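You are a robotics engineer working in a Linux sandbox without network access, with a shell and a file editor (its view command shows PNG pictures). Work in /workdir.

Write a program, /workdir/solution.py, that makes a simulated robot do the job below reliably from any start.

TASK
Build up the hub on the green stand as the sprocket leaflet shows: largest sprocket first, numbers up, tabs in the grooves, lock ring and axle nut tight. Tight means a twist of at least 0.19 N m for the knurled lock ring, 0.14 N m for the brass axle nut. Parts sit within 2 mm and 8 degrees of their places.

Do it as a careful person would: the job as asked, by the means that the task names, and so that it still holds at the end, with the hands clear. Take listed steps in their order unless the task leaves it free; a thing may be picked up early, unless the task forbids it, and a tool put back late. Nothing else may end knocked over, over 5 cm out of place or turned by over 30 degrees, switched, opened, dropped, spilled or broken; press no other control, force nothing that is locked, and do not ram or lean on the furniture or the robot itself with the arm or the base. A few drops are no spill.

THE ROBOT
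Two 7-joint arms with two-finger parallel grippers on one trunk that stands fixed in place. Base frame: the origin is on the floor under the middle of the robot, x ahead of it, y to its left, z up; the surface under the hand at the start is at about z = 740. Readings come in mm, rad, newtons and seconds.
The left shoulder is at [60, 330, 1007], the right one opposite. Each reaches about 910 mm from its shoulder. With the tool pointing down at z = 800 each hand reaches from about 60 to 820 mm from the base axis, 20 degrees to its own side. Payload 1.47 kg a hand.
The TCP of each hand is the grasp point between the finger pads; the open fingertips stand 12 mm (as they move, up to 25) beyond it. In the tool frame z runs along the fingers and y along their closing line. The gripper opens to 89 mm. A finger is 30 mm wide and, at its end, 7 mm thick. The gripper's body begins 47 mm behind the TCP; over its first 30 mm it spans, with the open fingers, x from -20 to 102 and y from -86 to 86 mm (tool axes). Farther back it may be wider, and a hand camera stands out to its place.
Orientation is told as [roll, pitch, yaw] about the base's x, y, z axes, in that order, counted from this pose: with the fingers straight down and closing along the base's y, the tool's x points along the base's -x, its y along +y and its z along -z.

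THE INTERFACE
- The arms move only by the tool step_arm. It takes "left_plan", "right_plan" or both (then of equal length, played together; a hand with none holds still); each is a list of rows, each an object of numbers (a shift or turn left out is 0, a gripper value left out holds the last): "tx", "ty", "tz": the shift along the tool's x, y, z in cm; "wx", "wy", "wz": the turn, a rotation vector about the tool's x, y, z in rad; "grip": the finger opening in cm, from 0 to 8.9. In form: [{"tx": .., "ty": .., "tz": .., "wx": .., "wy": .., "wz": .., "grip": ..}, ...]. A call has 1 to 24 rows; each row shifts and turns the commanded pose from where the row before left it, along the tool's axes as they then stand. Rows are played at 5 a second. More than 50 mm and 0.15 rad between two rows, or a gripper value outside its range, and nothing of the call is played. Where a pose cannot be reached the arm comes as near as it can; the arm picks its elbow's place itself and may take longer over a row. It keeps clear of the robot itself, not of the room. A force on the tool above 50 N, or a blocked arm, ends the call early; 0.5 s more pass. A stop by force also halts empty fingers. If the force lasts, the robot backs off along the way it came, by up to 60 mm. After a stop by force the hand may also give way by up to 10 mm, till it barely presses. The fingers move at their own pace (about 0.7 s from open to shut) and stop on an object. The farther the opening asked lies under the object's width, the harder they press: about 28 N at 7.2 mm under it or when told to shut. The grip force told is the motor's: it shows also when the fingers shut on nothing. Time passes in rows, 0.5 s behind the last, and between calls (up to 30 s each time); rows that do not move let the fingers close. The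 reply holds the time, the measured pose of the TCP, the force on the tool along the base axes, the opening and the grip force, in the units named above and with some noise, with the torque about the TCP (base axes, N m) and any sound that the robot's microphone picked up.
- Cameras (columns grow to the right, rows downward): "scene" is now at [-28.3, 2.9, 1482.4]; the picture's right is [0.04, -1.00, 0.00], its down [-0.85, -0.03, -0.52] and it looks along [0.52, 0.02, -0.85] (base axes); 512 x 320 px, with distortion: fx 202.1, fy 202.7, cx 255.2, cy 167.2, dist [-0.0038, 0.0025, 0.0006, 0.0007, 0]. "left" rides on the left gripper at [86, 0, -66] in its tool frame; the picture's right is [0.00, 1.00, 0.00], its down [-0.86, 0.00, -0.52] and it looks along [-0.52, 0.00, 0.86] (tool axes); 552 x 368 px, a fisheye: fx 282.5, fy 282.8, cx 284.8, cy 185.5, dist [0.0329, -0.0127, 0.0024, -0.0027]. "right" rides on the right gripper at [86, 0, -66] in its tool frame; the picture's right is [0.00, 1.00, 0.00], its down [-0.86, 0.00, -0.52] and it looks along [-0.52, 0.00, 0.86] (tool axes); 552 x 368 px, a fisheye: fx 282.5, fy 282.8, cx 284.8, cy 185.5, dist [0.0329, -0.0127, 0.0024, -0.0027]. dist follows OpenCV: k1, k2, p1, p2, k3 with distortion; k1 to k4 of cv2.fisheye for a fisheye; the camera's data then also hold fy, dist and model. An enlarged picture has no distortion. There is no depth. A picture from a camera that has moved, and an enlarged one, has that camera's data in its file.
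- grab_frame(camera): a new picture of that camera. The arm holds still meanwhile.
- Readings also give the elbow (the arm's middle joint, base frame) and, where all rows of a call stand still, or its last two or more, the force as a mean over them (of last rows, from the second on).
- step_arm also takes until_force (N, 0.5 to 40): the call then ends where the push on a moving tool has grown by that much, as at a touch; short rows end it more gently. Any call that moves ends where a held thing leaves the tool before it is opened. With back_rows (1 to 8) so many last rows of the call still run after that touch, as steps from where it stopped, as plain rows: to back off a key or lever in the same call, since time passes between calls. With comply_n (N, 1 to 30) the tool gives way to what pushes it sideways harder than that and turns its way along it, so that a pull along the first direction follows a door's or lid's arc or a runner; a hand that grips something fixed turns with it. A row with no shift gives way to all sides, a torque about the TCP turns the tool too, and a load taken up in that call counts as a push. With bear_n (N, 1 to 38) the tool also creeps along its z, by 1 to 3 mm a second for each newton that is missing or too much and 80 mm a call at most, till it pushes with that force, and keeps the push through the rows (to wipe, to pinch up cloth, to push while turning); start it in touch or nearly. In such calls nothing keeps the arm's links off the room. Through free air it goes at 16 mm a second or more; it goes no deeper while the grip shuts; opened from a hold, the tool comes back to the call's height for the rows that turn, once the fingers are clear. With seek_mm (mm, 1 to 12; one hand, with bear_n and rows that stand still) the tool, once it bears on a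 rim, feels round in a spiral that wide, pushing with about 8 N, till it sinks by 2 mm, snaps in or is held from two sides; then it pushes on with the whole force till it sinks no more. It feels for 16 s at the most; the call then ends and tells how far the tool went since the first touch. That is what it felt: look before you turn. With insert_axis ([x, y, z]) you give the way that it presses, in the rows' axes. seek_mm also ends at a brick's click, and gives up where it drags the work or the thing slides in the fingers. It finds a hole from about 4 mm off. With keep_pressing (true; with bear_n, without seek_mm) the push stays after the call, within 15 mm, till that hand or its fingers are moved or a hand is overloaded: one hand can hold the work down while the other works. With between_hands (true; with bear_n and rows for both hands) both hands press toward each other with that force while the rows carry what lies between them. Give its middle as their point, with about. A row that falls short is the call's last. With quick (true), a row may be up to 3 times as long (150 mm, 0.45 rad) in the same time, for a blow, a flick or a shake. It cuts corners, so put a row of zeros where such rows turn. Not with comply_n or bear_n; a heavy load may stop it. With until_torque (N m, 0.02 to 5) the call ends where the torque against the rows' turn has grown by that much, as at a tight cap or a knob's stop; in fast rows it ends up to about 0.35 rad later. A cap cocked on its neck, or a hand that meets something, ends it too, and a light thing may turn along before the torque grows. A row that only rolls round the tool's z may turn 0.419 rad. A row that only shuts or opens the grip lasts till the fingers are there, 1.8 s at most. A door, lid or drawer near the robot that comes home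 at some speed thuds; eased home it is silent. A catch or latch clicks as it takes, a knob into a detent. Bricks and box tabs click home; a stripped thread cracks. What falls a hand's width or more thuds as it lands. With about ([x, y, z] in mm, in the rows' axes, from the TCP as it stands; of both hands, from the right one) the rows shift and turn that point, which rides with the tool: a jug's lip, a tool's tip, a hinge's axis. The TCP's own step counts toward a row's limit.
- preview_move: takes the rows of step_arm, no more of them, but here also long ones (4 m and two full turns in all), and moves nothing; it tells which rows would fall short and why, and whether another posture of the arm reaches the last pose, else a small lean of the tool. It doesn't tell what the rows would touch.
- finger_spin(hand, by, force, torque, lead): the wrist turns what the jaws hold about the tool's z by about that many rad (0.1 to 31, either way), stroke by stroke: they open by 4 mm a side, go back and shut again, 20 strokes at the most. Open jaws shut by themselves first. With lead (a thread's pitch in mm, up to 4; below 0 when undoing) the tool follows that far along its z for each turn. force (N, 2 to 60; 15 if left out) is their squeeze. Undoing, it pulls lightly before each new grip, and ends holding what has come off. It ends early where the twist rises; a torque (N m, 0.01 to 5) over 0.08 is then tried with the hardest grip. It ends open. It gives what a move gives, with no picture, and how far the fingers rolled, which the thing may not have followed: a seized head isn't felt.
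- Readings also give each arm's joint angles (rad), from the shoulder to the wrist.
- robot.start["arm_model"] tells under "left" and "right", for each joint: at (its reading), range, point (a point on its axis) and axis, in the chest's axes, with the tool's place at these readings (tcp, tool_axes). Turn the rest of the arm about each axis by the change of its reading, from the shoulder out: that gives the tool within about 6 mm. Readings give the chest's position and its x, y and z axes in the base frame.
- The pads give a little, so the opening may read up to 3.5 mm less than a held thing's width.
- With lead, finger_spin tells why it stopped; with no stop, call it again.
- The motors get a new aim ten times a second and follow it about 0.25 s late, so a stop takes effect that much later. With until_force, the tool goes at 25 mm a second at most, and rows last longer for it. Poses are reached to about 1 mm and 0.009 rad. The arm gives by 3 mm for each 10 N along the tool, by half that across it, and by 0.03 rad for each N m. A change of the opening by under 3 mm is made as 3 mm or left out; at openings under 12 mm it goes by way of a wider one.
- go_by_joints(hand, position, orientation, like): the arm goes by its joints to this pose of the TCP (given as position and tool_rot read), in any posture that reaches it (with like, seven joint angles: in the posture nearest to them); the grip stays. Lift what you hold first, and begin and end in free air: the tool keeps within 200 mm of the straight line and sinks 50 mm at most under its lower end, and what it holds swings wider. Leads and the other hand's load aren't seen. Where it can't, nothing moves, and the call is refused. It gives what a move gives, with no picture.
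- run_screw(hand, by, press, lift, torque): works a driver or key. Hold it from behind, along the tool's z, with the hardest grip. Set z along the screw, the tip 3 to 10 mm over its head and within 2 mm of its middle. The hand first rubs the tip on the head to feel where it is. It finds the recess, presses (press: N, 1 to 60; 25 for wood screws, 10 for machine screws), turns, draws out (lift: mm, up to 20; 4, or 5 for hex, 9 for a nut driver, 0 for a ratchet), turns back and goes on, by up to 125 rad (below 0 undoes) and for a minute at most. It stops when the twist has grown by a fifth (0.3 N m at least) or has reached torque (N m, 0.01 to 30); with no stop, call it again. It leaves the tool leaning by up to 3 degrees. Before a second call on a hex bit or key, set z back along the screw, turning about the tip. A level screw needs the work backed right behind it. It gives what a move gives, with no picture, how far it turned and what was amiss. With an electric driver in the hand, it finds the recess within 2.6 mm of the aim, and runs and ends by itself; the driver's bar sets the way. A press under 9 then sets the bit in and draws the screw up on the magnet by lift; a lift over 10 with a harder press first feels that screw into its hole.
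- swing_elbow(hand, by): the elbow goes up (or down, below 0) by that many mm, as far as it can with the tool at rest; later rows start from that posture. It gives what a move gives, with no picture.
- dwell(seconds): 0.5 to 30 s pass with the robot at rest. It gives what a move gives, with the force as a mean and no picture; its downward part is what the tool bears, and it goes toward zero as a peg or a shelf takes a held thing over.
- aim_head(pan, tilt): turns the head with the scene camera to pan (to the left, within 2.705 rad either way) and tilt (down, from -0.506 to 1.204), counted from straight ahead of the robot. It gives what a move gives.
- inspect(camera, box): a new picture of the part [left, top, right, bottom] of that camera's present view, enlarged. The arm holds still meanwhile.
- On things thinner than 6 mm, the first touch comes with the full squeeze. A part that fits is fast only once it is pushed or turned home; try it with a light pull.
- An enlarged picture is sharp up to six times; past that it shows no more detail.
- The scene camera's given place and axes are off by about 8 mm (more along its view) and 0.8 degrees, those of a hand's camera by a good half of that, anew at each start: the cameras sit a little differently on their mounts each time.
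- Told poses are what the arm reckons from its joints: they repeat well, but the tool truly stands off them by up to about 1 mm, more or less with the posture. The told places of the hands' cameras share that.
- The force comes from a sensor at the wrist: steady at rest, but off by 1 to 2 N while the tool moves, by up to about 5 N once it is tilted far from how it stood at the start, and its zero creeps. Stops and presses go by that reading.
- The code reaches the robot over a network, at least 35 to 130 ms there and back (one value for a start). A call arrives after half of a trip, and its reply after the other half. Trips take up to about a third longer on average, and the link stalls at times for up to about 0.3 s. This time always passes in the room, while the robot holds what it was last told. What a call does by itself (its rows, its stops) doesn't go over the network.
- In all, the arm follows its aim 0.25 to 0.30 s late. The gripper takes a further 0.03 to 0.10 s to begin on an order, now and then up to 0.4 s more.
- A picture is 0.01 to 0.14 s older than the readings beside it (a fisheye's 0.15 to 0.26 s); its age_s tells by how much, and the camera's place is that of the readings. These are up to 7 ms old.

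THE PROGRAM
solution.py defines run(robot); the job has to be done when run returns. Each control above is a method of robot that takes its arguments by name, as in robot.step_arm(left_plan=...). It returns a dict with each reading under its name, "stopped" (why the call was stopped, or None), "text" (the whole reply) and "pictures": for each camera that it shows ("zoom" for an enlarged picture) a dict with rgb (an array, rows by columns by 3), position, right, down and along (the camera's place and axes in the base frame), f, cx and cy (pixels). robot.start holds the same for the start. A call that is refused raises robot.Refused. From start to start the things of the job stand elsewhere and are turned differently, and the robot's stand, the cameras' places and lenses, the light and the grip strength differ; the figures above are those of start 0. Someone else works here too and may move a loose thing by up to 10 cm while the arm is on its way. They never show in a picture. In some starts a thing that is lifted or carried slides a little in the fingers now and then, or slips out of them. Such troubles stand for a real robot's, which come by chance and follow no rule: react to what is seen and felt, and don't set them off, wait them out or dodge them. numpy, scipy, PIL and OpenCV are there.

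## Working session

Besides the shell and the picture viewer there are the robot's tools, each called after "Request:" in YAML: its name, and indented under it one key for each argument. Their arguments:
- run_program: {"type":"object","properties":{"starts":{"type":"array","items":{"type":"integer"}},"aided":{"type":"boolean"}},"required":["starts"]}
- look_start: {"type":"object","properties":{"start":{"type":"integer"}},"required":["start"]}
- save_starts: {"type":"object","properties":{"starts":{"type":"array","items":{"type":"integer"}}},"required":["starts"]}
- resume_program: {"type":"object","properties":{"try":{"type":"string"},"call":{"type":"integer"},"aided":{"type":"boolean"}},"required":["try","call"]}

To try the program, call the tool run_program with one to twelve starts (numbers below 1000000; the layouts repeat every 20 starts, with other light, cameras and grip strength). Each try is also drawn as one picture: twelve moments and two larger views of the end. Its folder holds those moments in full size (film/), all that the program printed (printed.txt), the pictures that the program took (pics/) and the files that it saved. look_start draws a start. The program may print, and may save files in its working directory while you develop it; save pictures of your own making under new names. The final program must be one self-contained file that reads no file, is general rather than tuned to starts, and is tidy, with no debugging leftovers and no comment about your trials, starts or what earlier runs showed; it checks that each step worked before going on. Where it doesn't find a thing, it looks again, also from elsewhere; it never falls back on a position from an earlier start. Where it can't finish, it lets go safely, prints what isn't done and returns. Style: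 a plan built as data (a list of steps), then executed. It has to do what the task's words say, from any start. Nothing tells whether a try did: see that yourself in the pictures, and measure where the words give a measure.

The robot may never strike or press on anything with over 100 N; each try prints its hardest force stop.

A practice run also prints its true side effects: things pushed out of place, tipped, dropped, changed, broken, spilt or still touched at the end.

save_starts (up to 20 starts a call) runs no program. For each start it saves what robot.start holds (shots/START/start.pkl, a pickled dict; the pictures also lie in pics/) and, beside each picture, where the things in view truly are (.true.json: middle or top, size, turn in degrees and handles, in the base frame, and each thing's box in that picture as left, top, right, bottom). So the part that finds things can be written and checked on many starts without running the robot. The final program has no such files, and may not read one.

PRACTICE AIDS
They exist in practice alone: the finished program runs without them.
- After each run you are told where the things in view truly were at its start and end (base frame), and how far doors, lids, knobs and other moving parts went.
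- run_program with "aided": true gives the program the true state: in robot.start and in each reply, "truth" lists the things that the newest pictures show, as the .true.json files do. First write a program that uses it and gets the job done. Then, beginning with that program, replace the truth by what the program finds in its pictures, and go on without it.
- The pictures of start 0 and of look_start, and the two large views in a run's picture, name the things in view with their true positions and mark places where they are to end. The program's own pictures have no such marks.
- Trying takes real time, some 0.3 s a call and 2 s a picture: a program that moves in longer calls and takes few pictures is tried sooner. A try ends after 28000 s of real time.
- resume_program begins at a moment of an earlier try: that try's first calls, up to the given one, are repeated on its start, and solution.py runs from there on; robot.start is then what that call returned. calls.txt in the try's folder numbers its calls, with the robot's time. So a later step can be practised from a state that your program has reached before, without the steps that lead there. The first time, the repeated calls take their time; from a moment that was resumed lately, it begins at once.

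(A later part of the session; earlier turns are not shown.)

Request:
run_program:
  starts: [0,1,2,3,4,5,6,7,8,9]

```text
start 0: the program ran to its end; ended at 70 s after 42 calls; force stops 0; side effects: none; picture: runs/024_start0/film.png
truly, at the start (base frame, mm): spoke guard middle [518.0, 270.0, 762.0], turned -90.0 degrees; twenty-eight-tooth sprocket middle [522.0, 120.0, 762.0], turned -90.0 degrees; spacer ring middle [302.0, 181.0, 760.0], turned -90.0 degrees; twenty-four-tooth sprocket middle [525.0, -340.0, 762.0], turned -90.0 degrees; spacer ring middle [308.0, 111.0, 760.0], turned -90.0 degrees; twenty-one-tooth sprocket middle [360.0, 265.0, 762.0], turned -90.0 degrees; spacer ring middle [308.0, 41.0, 760.0], turned -90.0 degrees; nineteen-tooth sprocket middle [535.0, -210.0, 762.0], turned -90.0 degrees; spacer ring middle [308.0, -123.0, 760.0], turned -90.0 degrees; seventeen-tooth sprocket middle [395.0, 139.0, 762.0], turned -90.0 degrees; spacer ring middle [315.0, -191.0, 760.0], turned -90.0 degrees; fifteen-tooth sprocket middle [435.0, -191.0, 762.0], turned -90.0 degrees; spacer ring middle [318.0, -259.0, 760.0], turned -90.0 degrees; thirteen-tooth sprocket middle [312.0, -41.0, 762.0], turned -90.0 degrees; spacer ring middle [330.0, -327.0, 760.0], turned -90.0 degrees; twelve-tooth sprocket middle [418.0, -286.0, 762.0], turned -90.0 degrees
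truly, at the end (base frame, mm): spoke guard middle [518.0, 270.0, 762.0], turned -90.0 degrees; twenty-eight-tooth sprocket middle [522.0, 120.0, 762.0], turned -90.0 degrees; spacer ring middle [302.0, 181.0, 760.0], turned -90.0 degrees; twenty-four-tooth sprocket middle [525.0, -340.0, 762.0], turned -90.0 degrees; spacer ring middle [308.0, 111.0, 760.0], turned -90.0 degrees; twenty-one-tooth sprocket middle [360.0, 265.0, 762.0], turned -90.0 degrees; spacer ring middle [308.0, 41.0, 760.0], turned -90.0 degrees; nineteen-tooth sprocket middle [535.0, -210.0, 762.0], turned -90.0 degrees; spacer ring middle [308.0, -123.0, 760.0], turned -90.0 degrees; seventeen-tooth sprocket middle [395.0, 139.0, 762.0], turned -90.0 degrees; spacer ring middle [315.0, -191.0, 760.0], turned -90.0 degrees; fifteen-tooth sprocket middle [435.0, -191.0, 762.0], turned -90.0 degrees; spacer ring middle [318.0, -259.0, 760.0], turned -90.0 degrees; thirteen-tooth sprocket middle [312.0, -41.0, 762.0], turned -90.0 degrees; spacer ring middle [330.0, -327.0, 760.0], turned -90.0 degrees; twelve-tooth sprocket middle [418.0, -286.0, 762.0], turned -90.0 degrees

start 1: the program ran to its end; ended at 72 s after 42 calls; force stops 0; side effects: none; picture: runs/024_start1/film.png
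truly, at the start (base frame, mm): spoke guard middle [468.0, 370.0, 762.0], turned -90.0 degrees; twenty-eight-tooth sprocket middle [472.0, 220.0, 762.0], turned -90.0 degrees; spacer ring middle [252.0, 281.0, 760.0], turned -90.0 degrees; twenty-four-tooth sprocket middle [475.0, -240.0, 762.0], turned -90.0 degrees; spacer ring middle [258.0, 211.0, 760.0], turned -90.0 degrees; twenty-one-tooth sprocket middle [310.0, 365.0, 762.0], turned -90.0 degrees; spacer ring middle [258.0, 141.0, 760.0], turned -90.0 degrees; nineteen-tooth sprocket middle [485.0, -110.0, 762.0], turned -90.0 degrees; spacer ring middle [258.0, -23.0, 760.0], turned -90.0 degrees; seventeen-tooth sprocket middle [345.0, 239.0, 762.0], turned -90.0 degrees; spacer ring middle [265.0, -91.0, 760.0], turned -90.0 degrees; fifteen-tooth sprocket middle [385.0, -91.0, 762.0], turned -90.0 degrees; spacer ring middle [268.0, -159.0, 760.0], turned -90.0 degrees; thirteen-tooth sprocket middle [262.0, 59.0, 762.0], turned -90.0 degrees; spacer ring middle [280.0, -227.0, 760.0], turned -90.0 degrees; twelve-tooth sprocket middle [368.0, -186.0, 762.0], turned -90.0 degrees
truly, at the end (base frame, mm): spoke guard middle [468.0, 370.0, 762.0], turned -90.0 degrees; twenty-eight-tooth sprocket middle [472.0, 220.0, 762.0], turned -90.0 degrees; spacer ring middle [252.0, 281.0, 760.0], turned -90.0 degrees; twenty-four-tooth sprocket middle [475.0, -240.0, 762.0], turned -90.0 degrees; spacer ring middle [258.0, 211.0, 760.0], turned -90.0 degrees; twenty-one-tooth sprocket middle [310.0, 365.0, 762.0], turned -90.0 degrees; spacer ring middle [258.0, 141.0, 760.0], turned -90.0 degrees; nineteen-tooth sprocket middle [485.0, -110.0, 762.0], turned -90.0 degrees; spacer ring middle [258.0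, -23.0, 760.0], turned -90.0 degrees; seventeen-tooth sprocket middle [345.0, 239.0, 762.0], turned -90.0 degrees; spacer ring middle [265.0, -91.0, 760.0], turned -90.0 degrees; fifteen-tooth sprocket middle [385.0, -91.0, 762.0], turned -90.0 degrees; spacer ring middle [268.0, -159.0, 760.0], turned -90.0 degrees; thirteen-tooth sprocket middle [262.0, 59.0, 762.0], turned -90.0 degrees; spacer ring middle [280.0, -227.0, 760.0], turned -90.0 degrees; twelve-tooth sprocket middle [368.0, -186.0, 762.0], turned -90.0 degrees

start 2: the program ran to its end; ended at 65 s after 41 calls; force stops 0; side effects: none; picture: runs/024_start2/film.png
truly, at the start (base frame, mm): spoke guard middle [518.0, 320.0, 762.0], turned -90.0 degrees; twenty-eight-tooth sprocket middle [522.0, 170.0, 762.0], turned -90.0 degrees; spacer ring middle [302.0, 231.0, 760.0], turned -90.0 degrees; twenty-four-tooth sprocket middle [525.0, -290.0, 762.0], turned -90.0 degrees; spacer ring middle [308.0, 161.0, 760.0], turned -90.0 degrees; twenty-one-tooth sprocket middle [360.0, 315.0, 762.0], turned -90.0 degrees; spacer ring middle [308.0, 91.0, 760.0], turned -90.0 degrees; nineteen-tooth sprocket middle [535.0, -160.0, 762.0], turned -90.0 degrees; spacer ring middle [308.0, -73.0, 760.0], turned -90.0 degrees; seventeen-tooth sprocket middle [395.0, 189.0, 762.0], turned -90.0 degrees; spacer ring middle [315.0, -141.0, 760.0], turned -90.0 degrees; fifteen-tooth sprocket middle [435.0, -141.0, 762.0], turned -90.0 degrees; spacer ring middle [318.0, -209.0, 760.0], turned -90.0 degrees; thirteen-tooth sprocket middle [312.0, 9.0, 762.0], turned -90.0 degrees; spacer ring middle [330.0, -277.0, 760.0], turned -90.0 degrees; twelve-tooth sprocket middle [418.0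, -236.0, 762.0], turned -90.0 degrees
truly, at the end (base frame, mm): spoke guard middle [518.0, 320.0, 762.0], turned -90.0 degrees; twenty-eight-tooth sprocket middle [522.0, 170.0, 762.0], turned -90.0 degrees; spacer ring middle [302.0, 231.0, 760.0], turned -90.0 degrees; twenty-four-tooth sprocket middle [525.0, -290.0, 762.0], turned -90.0 degrees; spacer ring middle [308.0, 161.0, 760.0], turned -90.0 degrees; twenty-one-tooth sprocket middle [360.0, 315.0, 762.0], turned -90.0 degrees; spacer ring middle [308.0, 91.0, 760.0], turned -90.0 degrees; nineteen-tooth sprocket middle [535.0, -160.0, 762.0], turned -90.0 degrees; spacer ring middle [308.0, -73.0, 760.0], turned -90.0 degrees; seventeen-tooth sprocket middle [395.0, 189.0, 762.0], turned -90.0 degrees; spacer ring middle [315.0, -141.0, 760.0], turned -90.0 degrees; fifteen-tooth sprocket middle [435.0, -141.0, 762.0], turned -90.0 degrees; spacer ring middle [318.0, -209.0, 760.0], turned -90.0 degrees; thirteen-tooth sprocket middle [312.0, 9.0, 762.0], turned -90.0 degrees; spacer ring middle [330.0, -277.0, 760.0], turned -90.0 degrees; twelve-tooth sprocket middle [418.0, -236.0, 762.0], turned -90.0 degrees

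start 3: the program ran to its end; ended at 71 s after 41 calls; force stops 0; side effects: none; picture: runs/024_start3/film.png
truly, at the start (base frame, mm): spoke guard middle [568.0, 270.0, 762.0], turned -90.0 degrees; twenty-eight-tooth sprocket middle [572.0, 120.0, 762.0], turned -90.0 degrees; spacer ring middle [352.0, 181.0, 760.0], turned -90.0 degrees; twenty-four-tooth sprocket middle [575.0, -340.0, 762.0], turned -90.0 degrees; spacer ring middle [358.0, 111.0, 760.0], turned -90.0 degrees; twenty-one-tooth sprocket middle [410.0, 265.0, 762.0], turned -90.0 degrees; spacer ring middle [358.0, 41.0, 760.0], turned -90.0 degrees; nineteen-tooth sprocket middle [585.0, -210.0, 762.0], turned -90.0 degrees; spacer ring middle [358.0, -123.0, 760.0], turned -90.0 degrees; seventeen-tooth sprocket middle [445.0, 139.0, 762.0], turned -90.0 degrees; spacer ring middle [365.0, -190.0, 760.0], turned -90.0 degrees; fifteen-tooth sprocket middle [485.0, -191.0, 762.0], turned -90.0 degrees; spacer ring middle [368.0, -258.0, 760.0], turned -90.0 degrees; thirteen-tooth sprocket middle [362.0, -41.0, 762.0], turned -90.0 degrees; spacer ring middle [380.0, -326.0, 760.0], turned -90.0 degrees; twelve-tooth sprocket middle [468.0, -286.0, 762.0], turned -90.0 degrees
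truly, at the end (base frame, mm): spoke guard middle [568.0, 270.0, 762.0], turned -90.0 degrees; twenty-eight-tooth sprocket middle [572.0, 120.0, 762.0], turned -90.0 degrees; spacer ring middle [352.0, 181.0, 760.0], turned -90.0 degrees; twenty-four-tooth sprocket middle [575.0, -340.0, 762.0], turned -90.0 degrees; spacer ring middle [358.0, 111.0, 760.0], turned -90.0 degrees; twenty-one-tooth sprocket middle [410.0, 265.0, 762.0], turned -90.0 degrees; spacer ring middle [358.0, 41.0, 760.0], turned -90.0 degrees; nineteen-tooth sprocket middle [585.0, -210.0, 762.0], turned -90.0 degrees; spacer ring middle [358.0, -123.0, 760.0], turned -90.0 degrees; seventeen-tooth sprocket middle [445.0, 139.0, 762.0], turned -90.0 degrees; spacer ring middle [365.0, -190.0, 760.0], turned -90.0 degrees; fifteen-tooth sprocket middle [485.0, -191.0, 762.0], turned -90.0 degrees; spacer ring middle [368.0, -258.0, 760.0], turned -90.0 degrees; thirteen-tooth sprocket middle [362.0, -41.0, 762.0], turned -90.0 degrees; spacer ring middle [380.0, -326.0, 760.0], turned -90.0 degrees; twelve-tooth sprocket middle [468.0, -286.0, 762.0], turned -90.0 degrees

start 4: the program ran to its end; ended at 72 s after 42 calls; force stops 0; side effects: none; picture: runs/024_start4/film.png
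truly, at the start (base frame, mm): spoke guard middle [618.0, 370.0, 762.0], turned -90.0 degrees; twenty-eight-tooth sprocket middle [622.0, 220.0, 762.0], turned -90.0 degrees; spacer ring middle [402.0, 282.0, 760.0], turned -90.0 degrees; twenty-four-tooth sprocket middle [625.0, -240.0, 762.0], turned -90.0 degrees; spacer ring middle [408.0, 212.0, 760.0], turned -90.0 degrees; twenty-one-tooth sprocket middle [460.0, 365.0, 762.0], turned -90.0 degrees; spacer ring middle [408.0, 142.0, 760.0], turned -90.0 degrees; nineteen-tooth sprocket middle [635.0, -110.0, 762.0], turned -90.0 degrees; spacer ring middle [408.0, -22.0, 760.0], turned -90.0 degrees; seventeen-tooth sprocket middle [495.0, 239.0, 762.0], turned -90.0 degrees; spacer ring middle [415.0, -90.0, 760.0], turned -90.0 degrees; fifteen-tooth sprocket middle [535.0, -91.0, 762.0], turned -90.0 degrees; spacer ring middle [418.0, -158.0, 760.0], turned -90.0 degrees; thirteen-tooth sprocket middle [412.0, 59.0, 762.0], turned -90.0 degrees; spacer ring middle [430.0, -226.0, 760.0], turned -90.0 degrees; twelve-tooth sprocket middle [518.0, -186.0, 762.0], turned -90.0 degrees
truly, at the end (base frame, mm): spoke guard middle [618.0, 370.0, 762.0], turned -90.0 degrees; twenty-eight-tooth sprocket middle [622.0, 220.0, 762.0], turned -90.0 degrees; spacer ring middle [402.0, 282.0, 760.0], turned -90.0 degrees; twenty-four-tooth sprocket middle [625.0, -240.0, 762.0], turned -90.0 degrees; spacer ring middle [408.0, 212.0, 760.0], turned -90.0 degrees; twenty-one-tooth sprocket middle [460.0, 365.0, 762.0], turned -90.0 degrees; spacer ring middle [408.0, 142.0, 760.0], turned -90.0 degrees; nineteen-tooth sprocket middle [635.0, -110.0, 762.0], turned -90.0 degrees; spacer ring middle [408.0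, -22.0, 760.0], turned -90.0 degrees; seventeen-tooth sprocket middle [495.0, 239.0, 762.0], turned -90.0 degrees; spacer ring middle [415.0, -90.0, 760.0], turned -90.0 degrees; fifteen-tooth sprocket middle [535.0, -91.0, 762.0], turned -90.0 degrees; spacer ring middle [418.0, -158.0, 760.0], turned -90.0 degrees; thirteen-tooth sprocket middle [412.0, 59.0, 762.0], turned -90.0 degrees; spacer ring middle [430.0, -226.0, 760.0], turned -90.0 degrees; twelve-tooth sprocket middle [518.0, -186.0, 762.0], turned -90.0 degrees

start 5: the program ran to its end; ended at 66 s after 41 calls; force stops 0; side effects: none; picture: runs/024_start5/film.png
truly, at the start (base frame, mm): spoke guard middle [518.0, 220.0, 762.0], turned -90.0 degrees; twenty-eight-tooth sprocket middle [522.0, 70.0, 762.0], turned -90.0 degrees; spacer ring middle [302.0, 131.0, 760.0], turned -90.0 degrees; twenty-four-tooth sprocket middle [525.0, -390.0, 762.0], turned -90.0 degrees; spacer ring middle [308.0, 61.0, 760.0], turned -90.0 degrees; twenty-one-tooth sprocket middle [360.0, 215.0, 762.0], turned -90.0 degrees; spacer ring middle [308.0, -9.0, 760.0], turned -90.0 degrees; nineteen-tooth sprocket middle [535.0, -260.0, 762.0], turned -90.0 degrees; spacer ring middle [308.0, -173.0, 760.0], turned -90.0 degrees; seventeen-tooth sprocket middle [395.0, 89.0, 762.0], turned -90.0 degrees; spacer ring middle [315.0, -241.0, 760.0], turned -90.0 degrees; fifteen-tooth sprocket middle [435.0, -241.0, 762.0], turned -90.0 degrees; spacer ring middle [318.0, -309.0, 760.0], turned -90.0 degrees; thirteen-tooth sprocket middle [312.0, -91.0, 762.0], turned -90.0 degrees; spacer ring middle [330.0, -377.0, 760.0], turned -90.0 degrees; twelve-tooth sprocket middle [418.0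, -336.0, 762.0], turned -90.0 degrees
truly, at the end (base frame, mm): spoke guard middle [518.0, 220.0, 762.0], turned -90.0 degrees; twenty-eight-tooth sprocket middle [522.0, 70.0, 762.0], turned -90.0 degrees; spacer ring middle [302.0, 131.0, 760.0], turned -90.0 degrees; twenty-four-tooth sprocket middle [525.0, -390.0, 762.0], turned -90.0 degrees; spacer ring middle [308.0, 61.0, 760.0], turned -90.0 degrees; twenty-one-tooth sprocket middle [360.0, 215.0, 762.0], turned -90.0 degrees; spacer ring middle [308.0, -9.0, 760.0], turned -90.0 degrees; nineteen-tooth sprocket middle [535.0, -260.0, 762.0], turned -90.0 degrees; spacer ring middle [308.0, -173.0, 760.0], turned -90.0 degrees; seventeen-tooth sprocket middle [395.0, 89.0, 762.0], turned -90.0 degrees; spacer ring middle [315.0, -241.0, 760.0], turned -90.0 degrees; fifteen-tooth sprocket middle [435.0, -241.0, 762.0], turned -90.0 degrees; spacer ring middle [318.0, -309.0, 760.0], turned -90.0 degrees; thirteen-tooth sprocket middle [312.0, -91.0, 762.0], turned -90.0 degrees; spacer ring middle [330.0, -377.0, 760.0], turned -90.0 degrees; twelve-tooth sprocket middle [418.0, -336.0, 762.0], turned -90.0 degrees

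start 6: the program ran to its end; ended at 71 s after 42 calls; force stops 0; side effects: none; picture: runs/024_start6/film.png
truly, at the start (base frame, mm): spoke guard middle [568.0, 220.0, 762.0], turned -90.0 degrees; twenty-eight-tooth sprocket middle [572.0, 70.0, 762.0], turned -90.0 degrees; spacer ring middle [352.0, 131.0, 760.0], turned -90.0 degrees; twenty-four-tooth sprocket middle [575.0, -390.0, 762.0], turned -90.0 degrees; spacer ring middle [358.0, 61.0, 760.0], turned -90.0 degrees; twenty-one-tooth sprocket middle [410.0, 215.0, 762.0], turned -90.0 degrees; spacer ring middle [358.0, -9.0, 760.0], turned -90.0 degrees; nineteen-tooth sprocket middle [585.0, -260.0, 762.0], turned -90.0 degrees; spacer ring middle [358.0, -173.0, 760.0], turned -90.0 degrees; seventeen-tooth sprocket middle [445.0, 89.0, 762.0], turned -90.0 degrees; spacer ring middle [365.0, -240.0, 760.0], turned -90.0 degrees; fifteen-tooth sprocket middle [485.0, -241.0, 762.0], turned -90.0 degrees; spacer ring middle [368.0, -308.0, 760.0], turned -90.0 degrees; thirteen-tooth sprocket middle [362.0, -91.0, 762.0], turned -90.0 degrees; spacer ring middle [380.0, -376.0, 760.0], turned -90.0 degrees; twelve-tooth sprocket middle [468.0, -336.0, 762.0], turned -90.0 degrees
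truly, at the end (base frame, mm): spoke guard middle [568.0, 220.0, 762.0], turned -90.0 degrees; twenty-eight-tooth sprocket middle [572.0, 70.0, 762.0], turned -90.0 degrees; spacer ring middle [352.0, 131.0, 760.0], turned -90.0 degrees; twenty-four-tooth sprocket middle [575.0, -390.0, 762.0], turned -90.0 degrees; spacer ring middle [358.0, 61.0, 760.0], turned -90.0 degrees; twenty-one-tooth sprocket middle [410.0, 215.0, 762.0], turned -90.0 degrees; spacer ring middle [358.0, -9.0, 760.0], turned -90.0 degrees; nineteen-tooth sprocket middle [585.0, -260.0, 762.0], turned -90.0 degrees; spacer ring middle [358.0, -173.0, 760.0], turned -90.0 degrees; seventeen-tooth sprocket middle [445.0, 89.0, 762.0], turned -90.0 degrees; spacer ring middle [365.0, -240.0, 760.0], turned -90.0 degrees; fifteen-tooth sprocket middle [485.0, -241.0, 762.0], turned -90.0 degrees; spacer ring middle [368.0, -308.0, 760.0], turned -90.0 degrees; thirteen-tooth sprocket middle [362.0, -91.0, 762.0], turned -90.0 degrees; spacer ring middle [380.0, -376.0, 760.0], turned -90.0 degrees; twelve-tooth sprocket middle [468.0, -336.0, 762.0], turned -90.0 degrees

start 7: the program ran to its end; ended at 65 s after 41 calls; force stops 0; side effects: none; picture: runs/024_start7/film.png
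truly, at the start (base frame, mm): spoke guard middle [518.0, 320.0, 762.0], turned -90.0 degrees; twenty-eight-tooth sprocket middle [522.0, 170.0, 762.0], turned -90.0 degrees; spacer ring middle [302.0, 231.0, 760.0], turned -90.0 degrees; twenty-four-tooth sprocket middle [525.0, -290.0, 762.0], turned -90.0 degrees; spacer ring middle [308.0, 161.0, 760.0], turned -90.0 degrees; twenty-one-tooth sprocket middle [360.0, 315.0, 762.0], turned -90.0 degrees; spacer ring middle [308.0, 91.0, 760.0], turned -90.0 degrees; nineteen-tooth sprocket middle [535.0, -160.0, 762.0], turned -90.0 degrees; spacer ring middle [308.0, -73.0, 760.0], turned -90.0 degrees; seventeen-tooth sprocket middle [395.0, 189.0, 762.0], turned -90.0 degrees; spacer ring middle [315.0, -141.0, 760.0], turned -90.0 degrees; fifteen-tooth sprocket middle [435.0, -141.0, 762.0], turned -90.0 degrees; spacer ring middle [318.0, -209.0, 760.0], turned -90.0 degrees; thirteen-tooth sprocket middle [312.0, 9.0, 762.0], turned -90.0 degrees; spacer ring middle [330.0, -277.0, 760.0], turned -90.0 degrees; twelve-tooth sprocket middle [418.0, -236.0, 762.0], turned -90.0 degrees
truly, at the end (base frame, mm): spoke guard middle [518.0, 320.0, 762.0], turned -90.0 degrees; twenty-eight-tooth sprocket middle [522.0, 170.0, 762.0], turned -90.0 degrees; spacer ring middle [302.0, 231.0, 760.0], turned -90.0 degrees; twenty-four-tooth sprocket middle [525.0, -290.0, 762.0], turned -90.0 degrees; spacer ring middle [308.0, 161.0, 760.0], turned -90.0 degrees; twenty-one-tooth sprocket middle [360.0, 315.0, 762.0], turned -90.0 degrees; spacer ring middle [308.0, 91.0, 760.0], turned -90.0 degrees; nineteen-tooth sprocket middle [535.0, -160.0, 762.0], turned -90.0 degrees; spacer ring middle [308.0,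 -73.0, 760.0], turned -90.0 degrees; seventeen-tooth sprocket middle [395.0, 189.0, 762.0], turned -90.0 degrees; spacer ring middle [315.0, -141.0, 760.0], turned -90.0 degrees; fifteen-tooth sprocket middle [435.0, -141.0, 762.0], turned -90.0 degrees; spacer ring middle [318.0, -209.0, 760.0], turned -90.0 degrees; thirteen-tooth sprocket middle [312.0, 9.0, 762.0], turned -90.0 degrees; spacer ring middle [330.0, -277.0, 760.0], turned -90.0 degrees; twelve-tooth sprocket middle [418.0, -236.0, 762.0], turned -90.0 degrees

start 8: the program ran to its end; ended at 70 s after 41 calls; force stops 0; side effects: none; picture: runs/024_start8/film.png
truly, at the start (base frame, mm): spoke guard middle [518.0, 370.0, 762.0], turned -90.0 degrees; twenty-eight-tooth sprocket middle [522.0, 220.0, 762.0], turned -90.0 degrees; spacer ring middle [302.0, 281.0, 760.0], turned -90.0 degrees; twenty-four-tooth sprocket middle [525.0, -240.0, 762.0], turned -90.0 degrees; spacer ring middle [308.0, 211.0, 760.0], turned -90.0 degrees; twenty-one-tooth sprocket middle [360.0, 365.0, 762.0], turned -90.0 degrees; spacer ring middle [308.0, 141.0, 760.0], turned -90.0 degrees; nineteen-tooth sprocket middle [535.0, -110.0, 762.0], turned -90.0 degrees; spacer ring middle [308.0, -23.0, 760.0], turned -90.0 degrees; seventeen-tooth sprocket middle [395.0, 239.0, 762.0], turned -90.0 degrees; spacer ring middle [315.0, -91.0, 760.0], turned -90.0 degrees; fifteen-tooth sprocket middle [435.0, -91.0, 762.0], turned -90.0 degrees; spacer ring middle [318.0, -159.0, 760.0], turned -90.0 degrees; thirteen-tooth sprocket middle [312.0, 59.0, 762.0], turned -90.0 degrees; spacer ring middle [330.0, -227.0, 760.0], turned -90.0 degrees; twelve-tooth sprocket middle [418.0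, -186.0, 762.0], turned -90.0 degrees
truly, at the end (base frame, mm): spoke guard middle [518.0, 370.0, 762.0], turned -90.0 degrees; twenty-eight-tooth sprocket middle [522.0, 220.0, 762.0], turned -90.0 degrees; spacer ring middle [302.0, 281.0, 760.0], turned -90.0 degrees; twenty-four-tooth sprocket middle [525.0, -240.0, 762.0], turned -90.0 degrees; spacer ring middle [308.0, 211.0, 760.0], turned -90.0 degrees; twenty-one-tooth sprocket middle [360.0, 365.0, 762.0], turned -90.0 degrees; spacer ring middle [308.0, 141.0, 760.0], turned -90.0 degrees; nineteen-tooth sprocket middle [535.0, -110.0, 762.0], turned -90.0 degrees; spacer ring middle [308.0, -23.0, 760.0], turned -90.0 degrees; seventeen-tooth sprocket middle [395.0, 239.0, 762.0], turned -90.0 degrees; spacer ring middle [315.0, -91.0, 760.0], turned -90.0 degrees; fifteen-tooth sprocket middle [435.0, -91.0, 762.0], turned -90.0 degrees; spacer ring middle [318.0, -159.0, 760.0], turned -90.0 degrees; thirteen-tooth sprocket middle [312.0, 59.0, 762.0], turned -90.0 degrees; spacer ring middle [330.0, -227.0, 760.0], turned -90.0 degrees; twelve-tooth sprocket middle [418.0, -186.0, 762.0], turned -90.0 degrees

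start 9: the program ran to its end; ended at 70 s after 42 calls; force stops 0; side effects: none; picture: runs/024_start9/film.png
truly, at the start (base frame, mm): spoke guard middle [468.0, 320.0, 762.0], turned -90.0 degrees; twenty-eight-tooth sprocket middle [472.0, 170.0, 762.0], turned -90.0 degrees; spacer ring middle [252.0, 231.0, 760.0], turned -90.0 degrees; twenty-four-tooth sprocket middle [475.0, -290.0, 762.0], turned -90.0 degrees; spacer ring middle [258.0, 161.0, 760.0], turned -90.0 degrees; twenty-one-tooth sprocket middle [310.0, 315.0, 762.0], turned -90.0 degrees; spacer ring middle [258.0, 91.0, 760.0], turned -90.0 degrees; nineteen-tooth sprocket middle [485.0, -160.0, 762.0], turned -90.0 degrees; spacer ring middle [258.0, -73.0, 760.0], turned -90.0 degrees; seventeen-tooth sprocket middle [345.0, 189.0, 762.0], turned -90.0 degrees; spacer ring middle [265.0, -141.0, 760.0], turned -90.0 degrees; fifteen-tooth sprocket middle [385.0, -141.0, 762.0], turned -90.0 degrees; spacer ring middle [268.0, -209.0, 760.0], turned -90.0 degrees; thirteen-tooth sprocket middle [262.0, 9.0, 762.0], turned -90.0 degrees; spacer ring middle [280.0, -277.0, 760.0], turned -90.0 degrees; twelve-tooth sprocket middle [368.0, -236.0, 762.0], turned -90.0 degrees
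truly, at the end (base frame, mm): spoke guard middle [468.0, 320.0, 762.0], turned -90.0 degrees; twenty-eight-tooth sprocket middle [472.0, 170.0, 762.0], turned -90.0 degrees; spacer ring middle [252.0, 231.0, 760.0], turned -90.0 degrees; twenty-four-tooth sprocket middle [475.0, -290.0, 762.0], turned -90.0 degrees; spacer ring middle [258.0, 161.0, 760.0], turned -90.0 degrees; twenty-one-tooth sprocket middle [310.0, 315.0, 762.0], turned -90.0 degrees; spacer ring middle [258.0, 91.0, 760.0], turned -90.0 degrees; nineteen-tooth sprocket middle [485.0, -160.0, 762.0], turned -90.0 degrees; spacer ring middle [258.0, -73.0, 760.0], turned -90.0 degrees; seventeen-tooth sprocket middle [345.0, 189.0, 762.0], turned -90.0 degrees; spacer ring middle [265.0, -141.0, 760.0], turned -90.0 degrees; fifteen-tooth sprocket middle [385.0, -141.0, 762.0], turned -90.0 degrees; spacer ring middle [268.0, -209.0, 760.0], turned -90.0 degrees; thirteen-tooth sprocket middle [262.0, 9.0, 762.0], turned -90.0 degrees; spacer ring middle [280.0, -277.0, 760.0], turned -90.0 degrees; twelve-tooth sprocket middle [368.0, -236.0, 762.0], turned -90.0 degrees
```

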